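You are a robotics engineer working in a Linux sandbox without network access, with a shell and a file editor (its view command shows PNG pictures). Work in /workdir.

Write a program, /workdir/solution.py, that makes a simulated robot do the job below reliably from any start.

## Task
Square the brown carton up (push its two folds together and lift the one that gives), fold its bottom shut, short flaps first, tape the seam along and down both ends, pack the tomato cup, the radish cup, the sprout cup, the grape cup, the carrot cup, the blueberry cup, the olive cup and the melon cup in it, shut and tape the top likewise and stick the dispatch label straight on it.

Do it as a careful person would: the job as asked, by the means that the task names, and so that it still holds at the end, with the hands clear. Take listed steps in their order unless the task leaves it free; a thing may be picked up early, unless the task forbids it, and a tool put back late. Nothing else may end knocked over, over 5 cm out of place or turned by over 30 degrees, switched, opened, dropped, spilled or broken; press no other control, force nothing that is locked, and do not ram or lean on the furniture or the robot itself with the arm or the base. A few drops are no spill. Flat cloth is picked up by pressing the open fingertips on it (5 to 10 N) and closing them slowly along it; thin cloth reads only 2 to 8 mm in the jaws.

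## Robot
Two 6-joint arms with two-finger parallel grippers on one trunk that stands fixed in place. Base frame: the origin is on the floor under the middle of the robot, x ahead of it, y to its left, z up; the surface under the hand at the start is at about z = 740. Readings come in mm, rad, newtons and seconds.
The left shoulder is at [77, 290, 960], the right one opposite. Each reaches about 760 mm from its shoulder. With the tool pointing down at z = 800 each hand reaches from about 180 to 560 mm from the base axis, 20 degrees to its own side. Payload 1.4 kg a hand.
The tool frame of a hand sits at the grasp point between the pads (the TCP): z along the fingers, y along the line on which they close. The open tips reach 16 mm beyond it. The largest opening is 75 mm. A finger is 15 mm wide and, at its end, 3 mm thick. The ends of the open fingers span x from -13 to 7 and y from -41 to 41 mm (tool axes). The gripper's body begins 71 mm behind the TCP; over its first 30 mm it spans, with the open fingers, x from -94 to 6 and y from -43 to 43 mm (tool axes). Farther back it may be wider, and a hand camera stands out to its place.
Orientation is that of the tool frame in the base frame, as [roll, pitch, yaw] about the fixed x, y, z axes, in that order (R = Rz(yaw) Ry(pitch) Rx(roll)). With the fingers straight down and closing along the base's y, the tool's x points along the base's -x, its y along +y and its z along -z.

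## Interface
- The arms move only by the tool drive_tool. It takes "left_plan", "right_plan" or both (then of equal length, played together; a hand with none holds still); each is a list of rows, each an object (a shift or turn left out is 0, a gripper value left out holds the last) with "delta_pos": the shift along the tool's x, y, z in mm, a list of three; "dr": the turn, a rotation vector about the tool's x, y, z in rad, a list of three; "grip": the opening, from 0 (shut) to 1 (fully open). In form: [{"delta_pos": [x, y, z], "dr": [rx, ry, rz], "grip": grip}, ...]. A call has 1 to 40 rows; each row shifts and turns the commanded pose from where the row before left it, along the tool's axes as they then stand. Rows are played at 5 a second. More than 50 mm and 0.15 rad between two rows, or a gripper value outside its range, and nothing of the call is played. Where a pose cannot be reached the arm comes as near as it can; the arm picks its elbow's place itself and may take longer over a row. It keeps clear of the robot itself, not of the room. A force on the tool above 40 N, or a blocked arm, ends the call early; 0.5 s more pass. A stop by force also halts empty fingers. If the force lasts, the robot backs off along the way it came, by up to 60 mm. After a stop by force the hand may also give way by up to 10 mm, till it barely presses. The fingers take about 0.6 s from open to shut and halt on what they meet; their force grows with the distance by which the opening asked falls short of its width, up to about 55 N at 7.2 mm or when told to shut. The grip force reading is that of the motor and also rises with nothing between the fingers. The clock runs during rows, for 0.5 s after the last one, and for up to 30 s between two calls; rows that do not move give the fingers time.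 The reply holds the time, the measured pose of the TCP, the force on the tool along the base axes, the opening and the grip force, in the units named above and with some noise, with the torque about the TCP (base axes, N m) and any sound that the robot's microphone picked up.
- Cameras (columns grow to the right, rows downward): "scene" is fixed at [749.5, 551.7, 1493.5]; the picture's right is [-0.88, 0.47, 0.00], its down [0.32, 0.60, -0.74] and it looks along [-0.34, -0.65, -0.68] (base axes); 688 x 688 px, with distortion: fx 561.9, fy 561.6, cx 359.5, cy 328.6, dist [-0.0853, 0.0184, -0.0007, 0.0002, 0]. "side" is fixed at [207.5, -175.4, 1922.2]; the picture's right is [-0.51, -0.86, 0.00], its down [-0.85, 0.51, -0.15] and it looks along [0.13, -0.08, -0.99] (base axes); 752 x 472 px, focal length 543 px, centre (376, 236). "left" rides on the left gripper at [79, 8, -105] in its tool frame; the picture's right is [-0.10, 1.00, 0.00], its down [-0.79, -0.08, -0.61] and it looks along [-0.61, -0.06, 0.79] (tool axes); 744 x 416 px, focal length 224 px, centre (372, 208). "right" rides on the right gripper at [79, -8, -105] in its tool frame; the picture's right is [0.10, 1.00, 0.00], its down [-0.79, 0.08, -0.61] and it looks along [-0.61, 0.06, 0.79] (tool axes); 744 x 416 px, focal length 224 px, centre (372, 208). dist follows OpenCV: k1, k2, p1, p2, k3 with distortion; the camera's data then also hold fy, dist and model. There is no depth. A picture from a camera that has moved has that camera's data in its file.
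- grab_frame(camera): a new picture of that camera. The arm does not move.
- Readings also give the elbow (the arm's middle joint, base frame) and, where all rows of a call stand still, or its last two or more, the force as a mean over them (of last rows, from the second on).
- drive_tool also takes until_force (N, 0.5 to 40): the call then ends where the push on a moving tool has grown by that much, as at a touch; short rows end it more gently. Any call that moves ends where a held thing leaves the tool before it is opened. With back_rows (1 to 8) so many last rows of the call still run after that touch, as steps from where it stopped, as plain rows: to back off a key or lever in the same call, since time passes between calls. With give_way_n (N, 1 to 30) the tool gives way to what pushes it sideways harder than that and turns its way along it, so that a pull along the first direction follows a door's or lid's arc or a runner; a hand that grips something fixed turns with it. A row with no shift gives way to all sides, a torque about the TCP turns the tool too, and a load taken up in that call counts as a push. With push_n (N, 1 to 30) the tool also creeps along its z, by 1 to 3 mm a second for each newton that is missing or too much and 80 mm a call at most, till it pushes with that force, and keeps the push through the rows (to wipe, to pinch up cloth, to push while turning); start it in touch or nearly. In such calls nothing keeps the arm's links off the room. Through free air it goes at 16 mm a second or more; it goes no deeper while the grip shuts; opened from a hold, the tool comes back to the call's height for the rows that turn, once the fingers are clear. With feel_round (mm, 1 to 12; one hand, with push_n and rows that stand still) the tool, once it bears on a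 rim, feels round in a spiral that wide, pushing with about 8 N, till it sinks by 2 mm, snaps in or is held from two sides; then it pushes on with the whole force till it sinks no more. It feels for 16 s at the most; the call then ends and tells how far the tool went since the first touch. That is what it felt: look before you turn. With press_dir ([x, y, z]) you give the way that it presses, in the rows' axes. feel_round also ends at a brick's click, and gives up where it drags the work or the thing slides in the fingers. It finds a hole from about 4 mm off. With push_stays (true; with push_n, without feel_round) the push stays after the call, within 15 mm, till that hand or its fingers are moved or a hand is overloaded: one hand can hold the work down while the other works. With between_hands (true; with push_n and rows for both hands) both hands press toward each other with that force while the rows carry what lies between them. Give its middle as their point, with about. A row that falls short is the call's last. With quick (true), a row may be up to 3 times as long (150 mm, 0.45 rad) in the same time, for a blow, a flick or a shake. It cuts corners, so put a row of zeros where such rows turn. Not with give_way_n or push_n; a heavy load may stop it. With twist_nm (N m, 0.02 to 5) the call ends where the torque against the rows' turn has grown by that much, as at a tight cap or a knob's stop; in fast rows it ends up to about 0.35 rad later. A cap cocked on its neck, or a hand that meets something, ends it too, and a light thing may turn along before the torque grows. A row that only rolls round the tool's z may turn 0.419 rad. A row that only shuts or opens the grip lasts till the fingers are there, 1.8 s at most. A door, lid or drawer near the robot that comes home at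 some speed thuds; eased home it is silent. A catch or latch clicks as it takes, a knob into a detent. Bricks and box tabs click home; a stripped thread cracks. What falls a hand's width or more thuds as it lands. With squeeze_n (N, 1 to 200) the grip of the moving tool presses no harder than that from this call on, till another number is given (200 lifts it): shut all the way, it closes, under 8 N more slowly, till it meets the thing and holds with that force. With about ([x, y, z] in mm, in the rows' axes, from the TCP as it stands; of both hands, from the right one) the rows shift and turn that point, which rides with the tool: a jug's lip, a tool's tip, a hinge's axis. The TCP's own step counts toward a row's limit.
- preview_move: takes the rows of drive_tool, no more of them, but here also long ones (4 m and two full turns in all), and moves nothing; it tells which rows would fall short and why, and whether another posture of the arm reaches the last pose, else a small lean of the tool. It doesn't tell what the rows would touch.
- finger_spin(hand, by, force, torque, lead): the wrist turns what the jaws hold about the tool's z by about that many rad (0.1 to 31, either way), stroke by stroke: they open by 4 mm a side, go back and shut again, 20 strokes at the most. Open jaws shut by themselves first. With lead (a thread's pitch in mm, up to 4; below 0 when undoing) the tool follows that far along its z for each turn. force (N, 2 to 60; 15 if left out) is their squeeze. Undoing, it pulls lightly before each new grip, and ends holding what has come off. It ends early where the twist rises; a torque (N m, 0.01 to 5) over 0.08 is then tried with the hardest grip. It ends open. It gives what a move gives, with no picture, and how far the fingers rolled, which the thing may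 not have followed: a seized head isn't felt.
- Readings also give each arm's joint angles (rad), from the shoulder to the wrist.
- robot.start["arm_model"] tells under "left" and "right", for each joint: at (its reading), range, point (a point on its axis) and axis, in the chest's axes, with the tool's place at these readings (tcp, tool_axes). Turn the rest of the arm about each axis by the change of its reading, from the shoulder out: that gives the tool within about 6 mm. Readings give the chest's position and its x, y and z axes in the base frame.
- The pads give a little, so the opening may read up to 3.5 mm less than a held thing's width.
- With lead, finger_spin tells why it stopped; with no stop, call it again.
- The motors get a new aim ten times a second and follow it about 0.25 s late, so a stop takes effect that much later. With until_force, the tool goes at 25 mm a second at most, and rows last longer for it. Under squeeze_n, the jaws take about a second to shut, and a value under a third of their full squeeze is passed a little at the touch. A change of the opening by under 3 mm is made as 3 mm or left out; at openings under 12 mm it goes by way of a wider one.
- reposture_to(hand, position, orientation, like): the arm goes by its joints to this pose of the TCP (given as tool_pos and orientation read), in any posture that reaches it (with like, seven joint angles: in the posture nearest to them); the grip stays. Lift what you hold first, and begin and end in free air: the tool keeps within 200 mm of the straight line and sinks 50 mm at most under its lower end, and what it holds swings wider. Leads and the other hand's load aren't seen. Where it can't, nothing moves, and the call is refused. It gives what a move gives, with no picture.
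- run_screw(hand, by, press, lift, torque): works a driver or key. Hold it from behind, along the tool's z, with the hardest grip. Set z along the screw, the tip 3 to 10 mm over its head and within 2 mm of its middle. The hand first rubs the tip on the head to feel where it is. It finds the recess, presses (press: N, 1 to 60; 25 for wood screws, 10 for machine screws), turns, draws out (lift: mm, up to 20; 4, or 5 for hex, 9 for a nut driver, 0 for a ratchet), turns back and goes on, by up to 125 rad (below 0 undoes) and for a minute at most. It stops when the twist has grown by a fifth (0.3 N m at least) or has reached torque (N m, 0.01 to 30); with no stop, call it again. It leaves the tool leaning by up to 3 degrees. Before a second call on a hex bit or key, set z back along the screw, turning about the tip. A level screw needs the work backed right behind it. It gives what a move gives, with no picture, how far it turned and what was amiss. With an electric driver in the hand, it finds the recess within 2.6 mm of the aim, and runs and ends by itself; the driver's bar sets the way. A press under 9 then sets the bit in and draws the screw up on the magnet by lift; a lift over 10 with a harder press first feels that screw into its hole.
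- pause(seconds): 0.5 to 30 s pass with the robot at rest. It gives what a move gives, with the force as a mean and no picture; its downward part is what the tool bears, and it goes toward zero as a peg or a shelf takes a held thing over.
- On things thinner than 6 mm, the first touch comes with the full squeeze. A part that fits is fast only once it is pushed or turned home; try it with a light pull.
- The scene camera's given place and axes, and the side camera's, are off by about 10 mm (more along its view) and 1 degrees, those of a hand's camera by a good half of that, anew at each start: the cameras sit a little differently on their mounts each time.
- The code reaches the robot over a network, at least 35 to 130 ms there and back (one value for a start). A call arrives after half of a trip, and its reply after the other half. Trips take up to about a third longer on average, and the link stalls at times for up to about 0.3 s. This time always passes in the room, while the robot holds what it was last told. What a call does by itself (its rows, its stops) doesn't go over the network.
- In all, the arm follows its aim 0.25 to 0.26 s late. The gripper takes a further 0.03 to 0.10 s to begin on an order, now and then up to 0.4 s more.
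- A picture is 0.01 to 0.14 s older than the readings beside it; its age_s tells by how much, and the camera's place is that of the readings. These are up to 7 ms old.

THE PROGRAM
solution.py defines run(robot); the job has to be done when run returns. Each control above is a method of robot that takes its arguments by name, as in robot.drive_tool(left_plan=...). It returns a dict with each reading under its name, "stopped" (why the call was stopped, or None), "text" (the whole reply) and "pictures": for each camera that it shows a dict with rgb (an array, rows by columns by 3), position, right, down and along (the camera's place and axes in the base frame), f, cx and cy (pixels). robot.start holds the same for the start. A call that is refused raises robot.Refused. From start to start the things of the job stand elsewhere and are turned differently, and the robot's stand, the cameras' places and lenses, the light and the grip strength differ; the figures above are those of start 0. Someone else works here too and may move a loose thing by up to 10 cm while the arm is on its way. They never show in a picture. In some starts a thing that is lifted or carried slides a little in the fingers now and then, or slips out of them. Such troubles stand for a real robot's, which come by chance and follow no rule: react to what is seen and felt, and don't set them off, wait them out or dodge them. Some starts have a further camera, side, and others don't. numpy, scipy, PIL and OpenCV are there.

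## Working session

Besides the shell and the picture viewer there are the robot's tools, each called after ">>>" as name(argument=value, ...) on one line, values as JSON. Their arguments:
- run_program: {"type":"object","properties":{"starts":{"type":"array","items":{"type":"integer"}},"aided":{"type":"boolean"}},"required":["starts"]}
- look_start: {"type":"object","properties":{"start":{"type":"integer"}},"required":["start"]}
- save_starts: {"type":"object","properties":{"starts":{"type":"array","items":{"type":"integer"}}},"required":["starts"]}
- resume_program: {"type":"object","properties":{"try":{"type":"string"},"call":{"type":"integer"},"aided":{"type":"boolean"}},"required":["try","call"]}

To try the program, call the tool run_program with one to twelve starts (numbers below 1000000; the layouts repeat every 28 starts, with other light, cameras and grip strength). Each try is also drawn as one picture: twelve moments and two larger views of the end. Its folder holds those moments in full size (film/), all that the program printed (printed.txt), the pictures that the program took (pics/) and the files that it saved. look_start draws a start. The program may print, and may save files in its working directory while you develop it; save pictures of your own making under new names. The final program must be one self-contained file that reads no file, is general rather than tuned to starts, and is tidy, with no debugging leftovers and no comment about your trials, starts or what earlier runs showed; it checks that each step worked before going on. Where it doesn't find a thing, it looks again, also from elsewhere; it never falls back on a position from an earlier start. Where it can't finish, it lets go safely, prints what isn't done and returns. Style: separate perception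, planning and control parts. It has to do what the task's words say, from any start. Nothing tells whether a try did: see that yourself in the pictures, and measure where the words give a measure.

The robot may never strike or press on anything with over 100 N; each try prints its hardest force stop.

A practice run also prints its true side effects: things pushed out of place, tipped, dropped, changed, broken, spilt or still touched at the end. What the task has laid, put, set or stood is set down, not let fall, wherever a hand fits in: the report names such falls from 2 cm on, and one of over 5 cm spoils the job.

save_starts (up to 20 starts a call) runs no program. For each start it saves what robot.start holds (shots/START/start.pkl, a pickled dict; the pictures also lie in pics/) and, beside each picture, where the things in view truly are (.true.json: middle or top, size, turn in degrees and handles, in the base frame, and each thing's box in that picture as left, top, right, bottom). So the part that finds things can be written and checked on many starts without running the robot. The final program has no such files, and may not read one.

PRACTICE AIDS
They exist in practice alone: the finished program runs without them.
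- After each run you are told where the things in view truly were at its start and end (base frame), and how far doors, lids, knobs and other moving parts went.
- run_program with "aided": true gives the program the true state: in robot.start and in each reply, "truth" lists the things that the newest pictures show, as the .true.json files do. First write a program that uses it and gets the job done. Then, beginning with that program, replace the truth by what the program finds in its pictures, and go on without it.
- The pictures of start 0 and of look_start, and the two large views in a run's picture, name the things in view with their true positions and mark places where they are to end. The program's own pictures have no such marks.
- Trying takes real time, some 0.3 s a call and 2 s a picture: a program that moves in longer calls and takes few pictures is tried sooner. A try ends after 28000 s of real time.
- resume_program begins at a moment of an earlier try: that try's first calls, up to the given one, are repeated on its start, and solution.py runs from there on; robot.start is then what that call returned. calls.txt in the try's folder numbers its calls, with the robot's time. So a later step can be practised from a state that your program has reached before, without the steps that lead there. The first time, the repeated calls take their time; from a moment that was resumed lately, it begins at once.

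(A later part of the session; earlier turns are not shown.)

```bash
cd /workdir; wc -l src/*.py dev/*.py | tail -40; cat mk.sh dry.sh; cat dev/harness.py; cat dev/truth.py
```

```text
    46 dev/e15.py
    45 dev/e16.py
    65 dev/e17.py
    12 dev/e18.py
    87 dev/e19.py
    19 dev/e2.py
    25 dev/e20.py
    19 dev/e21.py
    22 dev/e22.py
    15 dev/e23.py
    17 dev/e24.py
    13 dev/e25.py
    18 dev/e26.py
    12 dev/e27.py
    11 dev/e28.py
    23 dev/e29.py
    11 dev/e3.py
    16 dev/e4.py
    19 dev/e5.py
    14 dev/e6.py
    18 dev/e7.py
    31 dev/e8.py
    28 dev/e9.py
    45 dev/fake.py
   100 dev/harness.py
   218 dev/kin.py
   194 dev/lib2.py
   159 dev/plans.py
    46 dev/t0.py
   131 dev/tools.py
   161 dev/truth.py
   105 dev/world.py
     7 dev/x1.py
    13 dev/x2.py
     5 dev/x3.py
     4 dev/x4.py
    12 dev/x5.py
     6 dev/x6.py
     5 dev/x7.py
  5319 total
#!/bin/bash
# usage: mk.sh exp.py  -> solution.py = src + harness + exp
cd /workdir; cat src/*.py dev/harness.py dev/truth.py "$@" > solution.py; python3 -m py_compile solution.py
#!/bin/bash
# dry.sh RUN CALL [lines]: dry run, shows warnings and the verdict
cd /workdir; python3 dev/fake.py $1 $2 > tmp/dry.txt 2>&1; rc=$?
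grep -v "^$" tmp/dry.txt | grep "!!" | cut -c1-200 | head -5; tail -n ${3:-0} tmp/dry.txt | cut -c1-220
if [ $rc = 0 ]; then echo DRY OK; else grep -v '^ *[~^]*$' tmp/dry.txt | tail -n 6 | cut -c1-200; echo DRY FAIL; fi


# ------------------------------------------------------------- dev harness
import sys, pickle, os, glob, time, traceback
np.set_printoptions(precision=1, suppress=True, linewidth=220)


class Spy:
    """Dev wrapper round the robot: logs calls, keeps the newest truth."""
    def __init__(self, robot):
        self.r = robot; self.Refused = robot.Refused; self.calls = 0; self.start = dict(robot.start); self.t = robot.start["t"]
        self.truth = {}; self.note(robot.start); self.dry = type(robot).__name__ == 'Fake'; self.arms = None; self.log = open("trace.txt", "w")
    def note(self, r):
        self.fresh = {t["name"]: t for t in r.get("truth", []) or []}
        self.truth.update(self.fresh); self.t = r.get("t", self.t)
    def grab_frame(self, camera):
        r = self.r.grab_frame(camera=camera); self.calls += 1; self.note(r)
        c = self.fresh.get("brown carton")
        print("%3d %5.1f look %s" % (self.calls, self.t, camera), " ".join("%s=%d" % ("".join(w[0] for w in n.split()[2:]), t["now"]) for n, t in self.fresh.items() if "now" in t), (c["centre"], c["yaw"], c["tilt"]) if c else "", file=self.log, flush=True)
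        return r
    def pause(self, **k):
        self.calls += 1; r = self.r.pause(**k); self.note(r); return r
    def drive_tool(self, **k):
        r = self.r.drive_tool(**k); self.calls += 1; self.t = r["t"]
        f = sys._getframe(1)
        while f.f_code.co_name in ("play", "move", "both", "grip", "settle", "travel") and f.f_back: f = f.f_back
        s = "%3d %5.1f %-16s" % (self.calls, r["t"], "%s:%d" % (f.f_code.co_name[:14], f.f_lineno))
        keep = self.arms.state; self.arms.state = r
        for h in HANDS:
            if h + "_plan" in k:
                T = self.arms.read(h); A = self.arms.aim[h]
                s += " %s%s e%s a%.0f F%s o%.1f" % (h[0].upper(), np.round(T[:3, 3]).astype(int), np.round(T[:3, 3] - A[:3, 3]).astype(int), math.degrees(gap(T, A)[1]), np.round(r[h + "_ft_force"]).astype(int), r[h + "_opening"])
        self.arms.state = keep
        extra = [l for l in r["text"].split("\n") if l.strip() and not l.startswith(("t:", "left_", "right_", "stops so", "stopped in", "chest", "left joints", "right joints", "truth", "hardest"))]
        s += " " + (r["stopped"] or "")[:80] + " | ".join(extra)[:130]
        print(s, file=self.log, flush=True)
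        if r["stopped"]: print(s[:27], r["stopped"][:70])
        return r


def signature(state):
    return tuple(np.round(list(state["left_tool_pos"]) + list(state["right_tool_pos"]), 0)), state["t"]


def checkpoint(job, name):
    """Saves all that is needed to go on from the newest call."""
    arms = job.arms; spy = arms.robot; cal = arms.calibration
    keep = cal.views, cal.sightings; cal.views, cal.sightings = [], []
    state = arms.state; arms.robot = None; arms.state = {k: v for k, v in state.items() if k != "pictures"}
    pickle.dump(dict(job=pickle_free({k: v for k, v in job.__dict__.items() if k in ("world", "arms") or type(v).__name__ not in globals() or type(v).__name__ in ("Carton", "Touch")}), calls=spy.calls, t=spy.t, sig=signature(state), name=name, cams=list(spy.start["pictures"]), truth=spy.truth), open("ck_%d_%s.pkl" % (spy.calls, name), "wb"))
    arms.robot, arms.state = spy, state; cal.views, cal.sightings = keep
    print("[%s %d]" % (name, spy.calls), end=" ")


def pickle_free(o):
    """Objects of this file's classes as plain data."""
    if type(o).__name__ in globals() and hasattr(o, "__dict__") and not isinstance(o, type):
        return {"__cls": type(o).__name__, "d": pickle_free(o.__dict__)}
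    if isinstance(o, dict): return {k: pickle_free(v) for k, v in o.items()}
    if isinstance(o, (list, tuple)): return type(o)(pickle_free(v) for v in o)
    return o


def thaw(o):
    if isinstance(o, dict) and "__cls" in o:
        x = object.__new__(globals()[o["__cls"]]); x.__dict__.update(thaw(o["d"])); return x
    if isinstance(o, dict): return {k: thaw(v) for k, v in o.items()}
    if isinstance(o, (list, tuple)): return type(o)(thaw(v) for v in o)
    return o


def ck_robot():
    class R: start = pickle.load(open("/workdir/shots/0/start.pkl", "rb"))
    return R


def revive(ck, spy):
    saved = thaw(ck["job"]); job = Job(ck_robot()); arms = job.arms
    job.world.__dict__.update(saved.pop("world").__dict__); arms.__dict__.update({k: v for k, v in saved.pop("arms").__dict__.items() if k != "world"}); job.__dict__.update(saved)
    arms.load = {h: l if isinstance(l, Load) else NO_LOAD for h, l in arms.load.items()}
    arms.nominal = arms.calibration.nominal; arms.robot = spy; spy.calls = ck["calls"]; spy.truth = {**ck["truth"], **spy.truth}
    spy.start["pictures"] = dict.fromkeys(ck["cams"])
    return job


def begin(robot):
    """A new job, or the one saved at the moment that is resumed. Also gives the name of the last step done."""
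    spy = Spy(robot); last = None
    if spy.dry and robot.ck: job, last = revive(robot.ck, spy), robot.ck["name"]
    elif robot.start["t"] < 0.01: job = Job(spy)
    else:
        cks = [pickle.load(open(f, "rb")) for f in sorted(glob.glob("/workdir/runs/*/ck_*.pkl"))[::-1]]
        ck = min(cks, key=lambda c: abs(c["t"] - robot.start["t"]) + norm(np.subtract(c["sig"][0], signature(robot.start)[0])))
        job, last = revive(ck, spy), ck["name"]
    spy.arms = job.arms
    return spy, job, last


def true_cups(spy):
    return {n[:-4]: vec(*t["centre"]) - Z * 30 for n, t in spy.truth.items() if n.endswith(" cup")}


# ------------------------------------------------------------- dev: perception by truth
DEV = {}
_look = Arms.look
def look_with_truth(self, camera):
    v = _look(self, camera)
    if v: v.truth = dict(self.robot.fresh)
    return v
Arms.look = look_with_truth


def seen(views):
    out = {}
    for v in views: out.update(getattr(v, "truth", {}))
    return out


def record(kind, views, belief, truth):
    spy = DEV["spy"]
    if spy.dry: return
    keep = []
    for v in views:
        w = copy.copy(v); w.rgb = np.clip(v.rgb, 0, 255).round().astype(np.uint8); keep.append(w)
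    pickle.dump(pickle_free(dict(views=keep, belief=belief, truth=truth)), open("rec_%s_%03d.pkl" % (kind, spy.calls), "wb"))


def true_carton(t, belief):
    """The carton that fits the truth best; `belief` tells which way up it is."""
    best = None
    for over in (0, 1):
        sides = dict(left="left", right="right", near="back" if over else "front", far="front" if over else "back")
        ends = ("top", "bottom") if over else ("bottom", "top")
        c0 = belief.but()
        for s, n in sides.items():
            for d, e in zip((c0.upper, c0.lower), ends):
                k = t.get("brown carton %s %s flap" % (n, e))
                if k: d[s] = k["now"]
        def model(x): return c0.but(pose(rot(np.radians(x[3:6])) @ c0.T[:3, :3], c0.T[:3, 3] + x[:3]), c0.skew + x[6])
        def res(x):
            c = model(x); out = [x * 0.02]
            for s, n in sides.items():
                k = t.get("brown carton" if n == "front" else "brown carton %s wall" % n)
                if k:
                    out.append(c.wall(s)[0][:3, 3] - k["centre"])
                    if n == "front": out.append([wrap(bearing(c.T[:3, 0]) - k["yaw"]) * 2])
                    else:
                        a = 180 - k["now"] if n == "back" else k["now"]; out.append([((180 - a if over else a) - c.skew) * 2])
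                for up, e in zip((True, False), ends):
                    k = t.get("brown carton %s %s flap" % (n, e))
                    if k: out.append(apply(c.flap(s, upper=up), Z * FLAP / 2) - k["centre"])
            return np.concatenate(out)
        r = least_squares(res, np.zeros(7), loss="soft_l1", f_scale=3)
        value = r.cost + norm(r.x[3:6]) / 2
        if best is None or value < best[0]: best = value, model(r.x)
    return best[1]


def show(c):
    R = c.T[:3, :3]
    return "at %s yaw %.0f pitch %.0f roll %.0f skew %.0f up %s low %s" % (c.T[:3, 3].round(), bearing(R[:, 0]), math.degrees(math.atan2(R[2, 1], R[2, 2])), math.degrees(math.asin(R[2, 0])), c.skew, [round(c.upper[s]) for s in SIDES], [round(c.lower[s]) for s in SIDES])


def peek(job, tag="", cams=("scene", "side")):
    """Prints the true carton."""
    if DEV["spy"].dry: return job.world.carton
    c = true_carton(seen([v for v in map(job.arms.look, cams) if v]), DEV.get("peeked") or job.world.carton); print("  ", tag, show(c)); DEV["peeked"] = c
    return c


def truth_flat_carton(views):
    t = {**DEV["spy"].truth, **seen(views)}; k = t.get("brown carton")
    if k is None:
        i = t["brown carton inside"]; k = dict(yaw=i["yaw"], centre=vec(*i["top"]) + heading(i["yaw"] + 90) * 42)
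    ex = heading(k["yaw"])
    return lying_carton(vec(*k["centre"][:2], TABLE) - ex * 125, ex, 2)


def truth_fit_carton(views, belief):
    if DEV["spy"].dry: return belief
    c = true_carton(seen(views), belief); record("carton", views, belief, c); DEV.get("quiet") or print("   carton", show(c)); DEV["peeked"] = None
    return c


def truth_gun(views, guess=None):
    if DEV["spy"].dry and guess is not None: return guess
    t = {**DEV["spy"].truth, **seen(views)}
    if "red tape gun" not in t:
        print("   NO GUN IN TRUTH")
        if guess is not None: return guess
        c = truth_flat_carton(views); a = 45 if c.T[1, 3] > 250 else 0
        return pose(turn(Z, 10 + a), flat(c.T[:3, 3]) + turn(Z, a) @ vec(-70, -350, 769))
    k = t["red tape gun"]; G = pose(turn(Z, k["yaw"]), k["handles"][0])
    if guess is not None: record("gun", views, guess, G)
    return G


def truth_label(views, guess=None):
    k = {**DEV["spy"].truth, **seen(views)}["dispatch label"]; L = pose(turn(Z, k["yaw"]), k["centre"])
    record("label" if guess is not None else "survey", views, guess, L if guess is not None else DEV["spy"].truth)
    return L


def truth_leaflet(views, world):
    c = world.carton.T[:3, 3]; way = heading(bearing(world.gun[:3, 0]) - 10)
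    return [box(pose(turn(Z, bearing(way)) @ turn(Y, 30), flat(c) + way * 365 + Z * 870), [5, 230, 150])]


def use_truth(*kinds):
    for kind in kinds: globals()[{"flat": "find_flat_carton", "carton": "fit_carton", "gun": "find_gun", "label": "find_label", "leaflet": "find_leaflet"}[kind]] = globals()[{"flat": "truth_flat_carton", "carton": "truth_fit_carton"}.get(kind, "truth_" + kind)]


def steps(robot, names):
    spy, job, last = begin(robot); DEV["spy"] = spy
    if last in ("pack",) and not spy.dry:
        job.eyes.fixed_views(); job.world.cups = {n: vec(*f[:2], max(f[2], TABLE)) for n, f in true_cups(spy).items()}
    for name in names[names.index(last) + 1 if last in names else 0:]:
        try: getattr(job, name)()
        except Exception: print("FAILED in", name, "call", spy.calls, "".join(traceback.format_exc().splitlines(True)[-9:])); break
        checkpoint(job, name)
    return spy, job


def why(kin, T, room, tool_balls, skip=None):
    q = kin.inverse(T)
    if q is None: return "unreachable"
    b = arm_balls(kin, q, tool_balls); g = room.gaps(b)
    if skip is not None: g[:, skip] = 999
    s, k = np.unravel_index(g.argmin(), g.shape); m = np.minimum(q - kin.low, kin.high - q)
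    other = "" if room.balls is None else " arm %.0f" % ball_gap(b, room.balls)
    return "j%d %.2f %s/b%d %.0f%s" % (m.argmin(), m.min(), room.names[s], k, g.min(), other)


def gun_true(t, guess):
    def G(p): return pose(rot(p[3:]) @ guess[:3, :3], guess[:3, 3] + p[:3])
    def res(p):
        g = G(p); u = g[:3, 0]
        return np.r_[g[:3, 3] - t['handles'][0], apply(g, [93.2, 17.5, 0]) - t['centre'], wrap(bearing(u) - t['yaw']) * min(1, norm(u[:2]) * 3 + 0.2),
                     math.degrees(math.acos(g[2, 2])) - t['tilt'], p[3:] * 3]
    return G(least_squares(res, np.zeros(6), x_scale=[1, 1, 1, .01, .01, .01]).x)


def watch_tape(cams=("scene",)):
    _roll = Taping.roll
    def roll(self, *st, **k):
        _roll(self, *st, **k); heard = self.arms.heard
        if DEV["spy"].dry: return
        t = seen([v for v in map(self.arms.look, cams) if v]); G0 = self.arms.read("right") @ inv(self.grip); c = self.world.carton
        s = "   %-28s read %s" % (st[-1], apply(inv(c.T), apply(G0, ROLLER)).round())
        if "red tape gun" in t:
            G = gun_true(t["red tape gun"], G0); s += " true %s b%.0f" % (apply(inv(c.T), apply(G, ROLLER)).round(), math.degrees(math.atan2(-G[2, 0], G[2, 1])))
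        k = true_carton(t, c); print(s, "c", (inv(c.T) @ k.T)[:2, 3].round(), round(bearing(k.T[:3, 0])), round(k.upper["near"]), round(k.upper["far"]), heard[7:12])
    Taping.roll = roll


def cups_in(job):
    c = job.world.carton
    return " ".join("%s%s%s" % (n[:2], apply(inv(c.T), k["centre"])[:2].round().astype(int), "t%d" % k["tilt"] if k["tilt"] else "") for n, k in DEV["spy"].truth.items() if n.endswith(" cup") and abs(apply(inv(c.T), k["centre"])[0]) < 130)


ALL = "survey make_room square_up stand_up fold_bottom tape1 tape2 tape3 lay_down turn_up pack crease_top lock_top far_top fold_top top1 top2 top3 gun_back label".split()
```

```bash
cd /workdir; cat src/70_eyes.py src/80_job.py src/90_run.py
```

```text
# ======================================================== control: looking

UNSEEN = [box(pose(None, [880, 0, 860]), [260, 900, 150])]
OVERVIEWS = {"left": [(430, 250), (520, 0), (330, 480), (680, 300)], "right": [(430, -450), (520, -150), (330, -650), (620, -500)]}


class Eyes:
    """Takes the cameras to where they see a thing, and keeps the world up to date."""

    def __init__(self, arms):
        self.arms, self.world, self.views = arms, arms.world, []

    def fixed_views(self):
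        return [view for view in map(self.arms.look, ("scene", "side")) if view]

    def hand_view(self, hand, points, eye):
        arms = self.arms
        for seed in (1, 2):
            try:
                arms.travel(hand, plan_view(arms.kin[hand], hand, arms.room(hand), arms.tool_balls(hand), points, eye,
                                            arms.joints(hand), seed))
                break
            except Slip:
                raise
            except Trouble:
                continue
        return arms.look(hand)

    def view_from(self, hand, points, way, distance):
        """A picture from a direction whose y counts toward the hand's own side."""
        return self.hand_view(hand, points, np.mean(points, axis=0) + unit(vec(*way) * vec(1, SIDE[hand], 1)) * distance)

    def overview(self, hand, spot):
        self.arms.park(OTHER[hand])
        return self.view_from(hand, [vec(*spot, TABLE) + heading(way) * 130 for way in range(0, 360, 90)], (-0.25, 0.1, 1), 400)

    def calibrate(self):
        """Each hand looks at the lids in many postures."""
        arms, calibration = self.arms, self.arms.calibration
        for hand in HANDS:
            arms.park(OTHER[hand])
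            done = []
            for count, main in ((3, True), (6, True), (3, False)):
                self.world.cups = {name: p - Z * CUP_HEIGHT for name, p in calibration.lids.items()}
                lids = np.array(list(calibration.lids.values()))
                grouped = np.linalg.norm(lids - np.median(lids, axis=0), axis=1) < 450
                lids = lids[grouped if main else ~grouped & (lids[:, 1] * SIDE[hand] > 0)]
                stops = len(lids) and plan_survey(arms.kin[hand], hand, arms.room(hand), arms.tool_balls(hand), lids, count, done, len(done))
                while stops:
                    done.append(stops.pop(int(np.argmin(np.linalg.norm(np.array(stops) - arms.joints(hand), axis=1)))))
                    with contextlib.suppress(Trouble):
                        arms.travel(hand, arms.kin[hand].forward(done[-1]))
                    calibration.add(arms.look(hand))
                calibration.solve()
                arms.recalibrated()

    def take_stock(self):
        """Finds the things in all pictures so far. Gives the names of those that are missing."""
        world, calibration = self.world, self.arms.calibration
        calibration.refine()
        self.arms.recalibrated()
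        views = calibration.views
        world.cups = {name: p - Z * CUP_HEIGHT for name, p in calibration.lids.items()}
        world.carton, world.gun = find_flat_carton(views), find_gun(views)
        if world.carton is not None:
            world.table = find_table(views, world.carton)
            world.label, world.leaflet = find_label(views, world.table), find_leaflet(views, world.table) or UNSEEN
        things = {"carton": world.carton, "tape gun": world.gun, "label": world.label}
        return [name for name in things if things[name] is None] + [name + " cup" for name in LID_COLOURS if name not in world.cups]

    def survey(self):
        arms, calibration = self.arms, self.arms.calibration
        self.world.leaflet = UNSEEN
        for hand in HANDS:
            arms.park(hand)
        for view in self.fixed_views():
            calibration.add(view)
        for hand in HANDS:
            for spot in OVERVIEWS[hand][:2]:
                calibration.add(self.overview(hand, spot))
        if len(calibration.lids) < 3:
            raise Trouble("the cups are not to be seen")
        self.calibrate()
        if self.take_stock():
            for hand in HANDS:
                for spot in OVERVIEWS[hand][2:]:
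                    calibration.add(self.overview(hand, spot))
            missing = self.take_stock()
            if missing:
                raise Trouble("not found: " + ", ".join(missing))

    def note_cups(self, view, *names):
        """Takes from a picture the places of the named cups on the table, and of others that have been moved."""
        world, found = self.world, find_lids(view)
        for name, lid in found.items():
            standing = name in world.cups and name not in world.packed
            if name in names or (standing and norm(flat(lid - world.cups[name])) > 4 * view.doubt):
                world.cups[name] = lid - Z * CUP_HEIGHT
        return found

    def fit(self, views, or_else=()):
        """Takes the carton from pictures; it may be as believed, or as one of the others. False if it is neither."""
        beliefs = [self.world.carton, *or_else]
        carton, share = fit_carton(views, *beliefs)
        if share < 0.75:
            aside = [belief.but(nudged(belief.T, [*heading(way)[:2] * 60, 0])) for belief in beliefs for way in range(0, 360, 60)]
            carton, share = fit_carton(views, carton, *aside)
        if share > 0.6:
            self.world.carton = carton
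        return share > 0.6

    def carton(self, *hands, or_else=()):
        """Looks at the carton with the fixed cameras and those of the named hands, if need be from a second place."""
        points = corners(self.world.carton.shapes())[::5]
        for way in ((-0.3, 0.55, 0.78), (-0.45, 0.3, 0.85)):
            self.views = [self.view_from(hand, points, way, 400) for hand in hands] + self.fixed_views()
            for view in self.views:
                self.note_cups(view)
            if self.fit(self.views, or_else):
                return self.world.carton
        raise Trouble("the carton is not as it should be")

    def gun(self):
        for way, distance in (((-0.25, 0, 1), 290), ((-0.3, 0.4, 0.85), 380)):
            view = self.view_from("right", apply(self.world.gun, [[-60, 0, 0], [130, 65, 20], [165, 0, 20]]), way, distance)
            found = find_gun([view] + self.fixed_views() * (distance > 300), self.world.gun)
            if found is not None:
                self.world.gun = found
                return found
        raise Trouble("the tape gun is not to be seen")

    def label(self):
        L = self.world.label
        for back, up in ((70, 200), (40, 300)):
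            view = self.hand_view("right", corners(feeder_shapes(L)), L[:3, 3] - L[:3, 1] * back + Z * up)
            found = find_label([view], self.world.table, L)
            if found is not None:
                self.world.label = found
                return found
        raise Trouble("the label is not on its feeder")

    def stuck_label(self):
        spot = label_spot(self.world.carton)
        return find_stuck_label([self.view_from("left", corners([box(spot, [60, 80, 0])]), (-0.25, 0.3, 1), 260)], spot)

    def cup(self, hand, name):
        """Where a cup stands on the table, or None if it is not seen standing near its last place."""
        lid = self.world.cups[name] + Z * CUP_HEIGHT
        back = unit(flat(self.arms.kin[hand].base - lid))
        for eye in (lid + back * 130 + Z * 250, lid + back * 60 + cross(back, Z) * 60 + Z * 330):
            if name in self.note_cups(self.hand_view(hand, lid, eye), name):
                return self.world.cups[name]
        return None

    def contents(self, hand):
        """Looks into the carton from above. Gives the names of the cups that stand in it."""
        world, floor = self.world, apply(self.world.carton.T, Z * FLOOR)
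        view = self.hand_view(hand, apply(world.carton.T, [[x, y, 60] for x in (-110, 110) for y in (-70, 70)]), floor + Z * 400)
        self.fit([view] + self.fixed_views())
        lids = {name: locate_lid(view, name, world.cups[name] + Z * CUP_HEIGHT, 30) for name in world.packed}
        world.cups.update({name: lid - Z * CUP_HEIGHT for name, lid in lids.items() if lid is not None})
        return [name for name, lid in lids.items() if lid is not None]


# ================================================================= the job

class Job:
    """The steps, each with its check."""

    def __init__(self, robot):
        self.world = World()
        self.arms = Arms(robot, self.world)
        self.eyes = Eyes(self.arms)
        self.handling, self.folding = Handling(self.arms, self.eyes), Folding(self.arms, self.eyes)
        self.taping, self.labelling = Taping(self.arms, self.eyes), Labelling(self.arms, self.eyes)
        self.site = self.gun_home = self.gun_rest = None

    def steps(self):
        return [("find the things", self.survey), ("lay the tape gun ready", self.ready_gun),
                ("square the carton up", self.square_up), ("stand it up", self.stand_up),
                ("shut and tape its bottom", self.seal_bottom), ("turn it over", self.turn_over),
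                ("pack the cups", self.pack), ("shut and tape its top", self.seal_top),
                ("stick the label on", self.label), ("put the tape gun back", self.gun_back)]

    def free_hands(self):
        """Sets down what the hands hold, and takes them off the work."""
        arms = self.arms
        for hand in HANDS:
            if arms.load[hand].name in (None, "carton", "label"):
                arms.withdraw(hand)
        for hand in HANDS:
            self.handling.put_aside(hand, self.gun_rest)

    def insist(self, action, done, failure, tries=3):
        """Does an action till a check finds it done."""
        for _ in range(tries):
            try:
                action()
            except Trouble as trouble:
                print("Trouble:", trouble)
                self.free_hands()
            if done():
                return
        raise Trouble(failure)

    def survey(self):
        self.eyes.survey()
        self.site = plan_site(self.world)
        if min(self.arms.kin[hand].slack(down(self.site[:3, 3], 0)) for hand in HANDS) < 0:
            raise Trouble("no part of the table is in reach of both hands")

    def move_gun(self, G):
        def carry():
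            self.handling.take_gun(CARRY_GRIP)
            self.handling.leave_gun(G, CARRY_GRIP)

        def there():
            far, angle = gap(self.eyes.gun(), G)
            return far < 25 and angle < 0.25

        self.insist(carry, there, "the tape gun does not get to its place")

    def ready_gun(self):
        self.gun_home = self.eyes.gun()
        shapes, _ = work_space(self.world.carton, self.site)
        self.gun_rest, _ = plan_gun_rest(self.arms.kin["right"], self.world, Room(self.world.groups()).without("gun"), shapes)
        self.move_gun(self.gun_rest)

    def make_room(self):
        shapes, hands = work_space(self.world.carton, self.site)
        self.handling.clear(np.vstack([hands, filling(shapes)]))

    def square_up(self):
        eyes, world = self.eyes, self.world

        def skew():
            plan = Squaring(world.carton, self.site)
            return eyes.carton(*HANDS, or_else=[plan.carton(other) for other in (2, 45, 88)]).skew

        def pop():
            self.make_room()
            self.folding.pop(Squaring(eyes.carton(*HANDS), self.site))

        self.insist(pop, lambda: skew() > 20, "the carton does not open")
        self.insist(lambda: self.folding.bend_past_square(Squaring(world.carton, self.site)), lambda: skew() > 78,
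                    "the carton does not stay square")

    def carry_carton(self, carry, goal, turned=False):
        """Has the carton carried to a pose, on another of its sides."""
        before = self.world.carton

        def there():
            carton = self.eyes.carton(*HANDS, or_else=[before, after])
            return carton.T[:3, 2] @ after.T[:3, 2] > 0.9 and gap(carton.T, after.T)[0] < 45

        after = before.but(goal).set_down()
        after = after.turned_over() if turned else after
        self.insist(lambda: carry(goal), there, "the carton does not turn as it should")

    def stand_up(self):
        self.carry_carton(self.folding.stand_up, self.site)

    def turn_over(self):
        self.carry_carton(self.folding.lay_down, self.site @ pose(turn(X, -90), Y * 40), turned=True)
        self.carry_carton(self.folding.stand_up, shifted(self.site, Y * 55 - X * 10))

    def flaps(self, *hands, **other):
        """The upper flaps' angles: as believed, or else as given."""
        return self.eyes.carton(*hands, or_else=[self.world.carton.but(**other)] if other else []).upper

    def seal(self):
        """Folds the long flaps over the short ones, and tapes them."""
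        def fold_and_tape():
            self.arms.park("right")
            self.folding.shut_long_flaps()
            if min(self.flaps("right", near=55, far=55)[side] for side in ("near", "far")) < 80:
                raise Trouble("the long flaps are not shut")
            self.handling.take_gun(TAPING_GRIP)
            self.taping.lay_strip()
            self.arms.park("left")
            self.handling.leave_gun(self.gun_rest, TAPING_GRIP)

        def taped():
            shut = min(self.flaps(*HANDS, near=55, far=55).values()) > 80
            return shut and not (tape_cover(self.eyes.views, self.world.carton) < [0.85, 0.6, 0.6]).any()

        self.insist(fold_and_tape, taped, "the seam is not taped along and down both ends")

    def seal_bottom(self):
        self.insist(lambda: self.folding.crease_short_flaps(148),
                    lambda: min(self.flaps(*HANDS, left=45, right=45)[side] for side in HANDS) > 82, "the short flaps do not stay down")
        self.seal()

    def pack(self):
        for hand in HANDS:
            self.arms.park(hand)
        self.eyes.contents("left")
        for name, slot in zip(LID_COLOURS, SLOTS):
            def inside():
                self.arms.park("right")
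                return name in self.eyes.contents("left")

            if name not in self.world.packed:
                self.insist(lambda: self.handling.pack(name, slot), inside, "the %s cup is not in the carton" % name)

    def seal_top(self):
        goal = shifted(self.site, X * 30) @ pose(turn(Z, 4))

        def lock():
            self.folding.lock_short_flaps()
            self.folding.crease_far_flap()

        def locked():
            flaps = self.flaps(*HANDS, left=65, right=65, far=15)
            return min(flaps["left"], flaps["right"]) > 78 and flaps["far"] > 35

        self.insist(lambda: self.folding.slide(goal), lambda: norm(flat(self.eyes.carton(*HANDS).T[:3, 3] - goal[:3, 3])) < 20,
                    "the carton does not slide")
        self.insist(lambda: self.folding.crease_short_flaps(100),
                    lambda: min(self.flaps(*HANDS, left=20, right=20)[side] for side in HANDS) > 50, "the short flaps do not bend")
        self.insist(lock, locked, "the short flaps do not stay under the far one")
        self.seal()

    def label(self):
        arms, world = self.arms, self.world

        def stick():
            spot = label_spot(world.carton)
            arms.park("left")
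            L = self.eyes.label()
            slant, first, last = plan_label(arms.kin["right"], arms.room("right"), L, spot)
            self.labelling.take(L, slant, first)
            self.labelling.lay(spot, slant, last)
            arms.park("right")
            self.labelling.rub_down(spot)

        def straight():
            self.eyes.carton("left")
            L = self.eyes.stuck_label()
            return L is not None and gap(L, label_spot(world.carton))[1] < math.radians(8)

        self.insist(stick, straight, "the label is not straight on the carton")
        arms.park("left")

    def gun_back(self):
        self.move_gun(self.gun_home)


def run(robot):
    job = Job(robot)
    steps = job.steps()
    try:
        while steps:
            steps[0][1]()
            steps.pop(0)
    except (Trouble, robot.Refused) as trouble:
        print("Stopped: %s. Not done: %s." % (trouble, ", ".join(name for name, _ in steps)))
        with contextlib.suppress(Trouble, robot.Refused):
            job.free_hands()
    for hand in HANDS:
        with contextlib.suppress(Trouble, robot.Refused):
            job.arms.park(hand)
```

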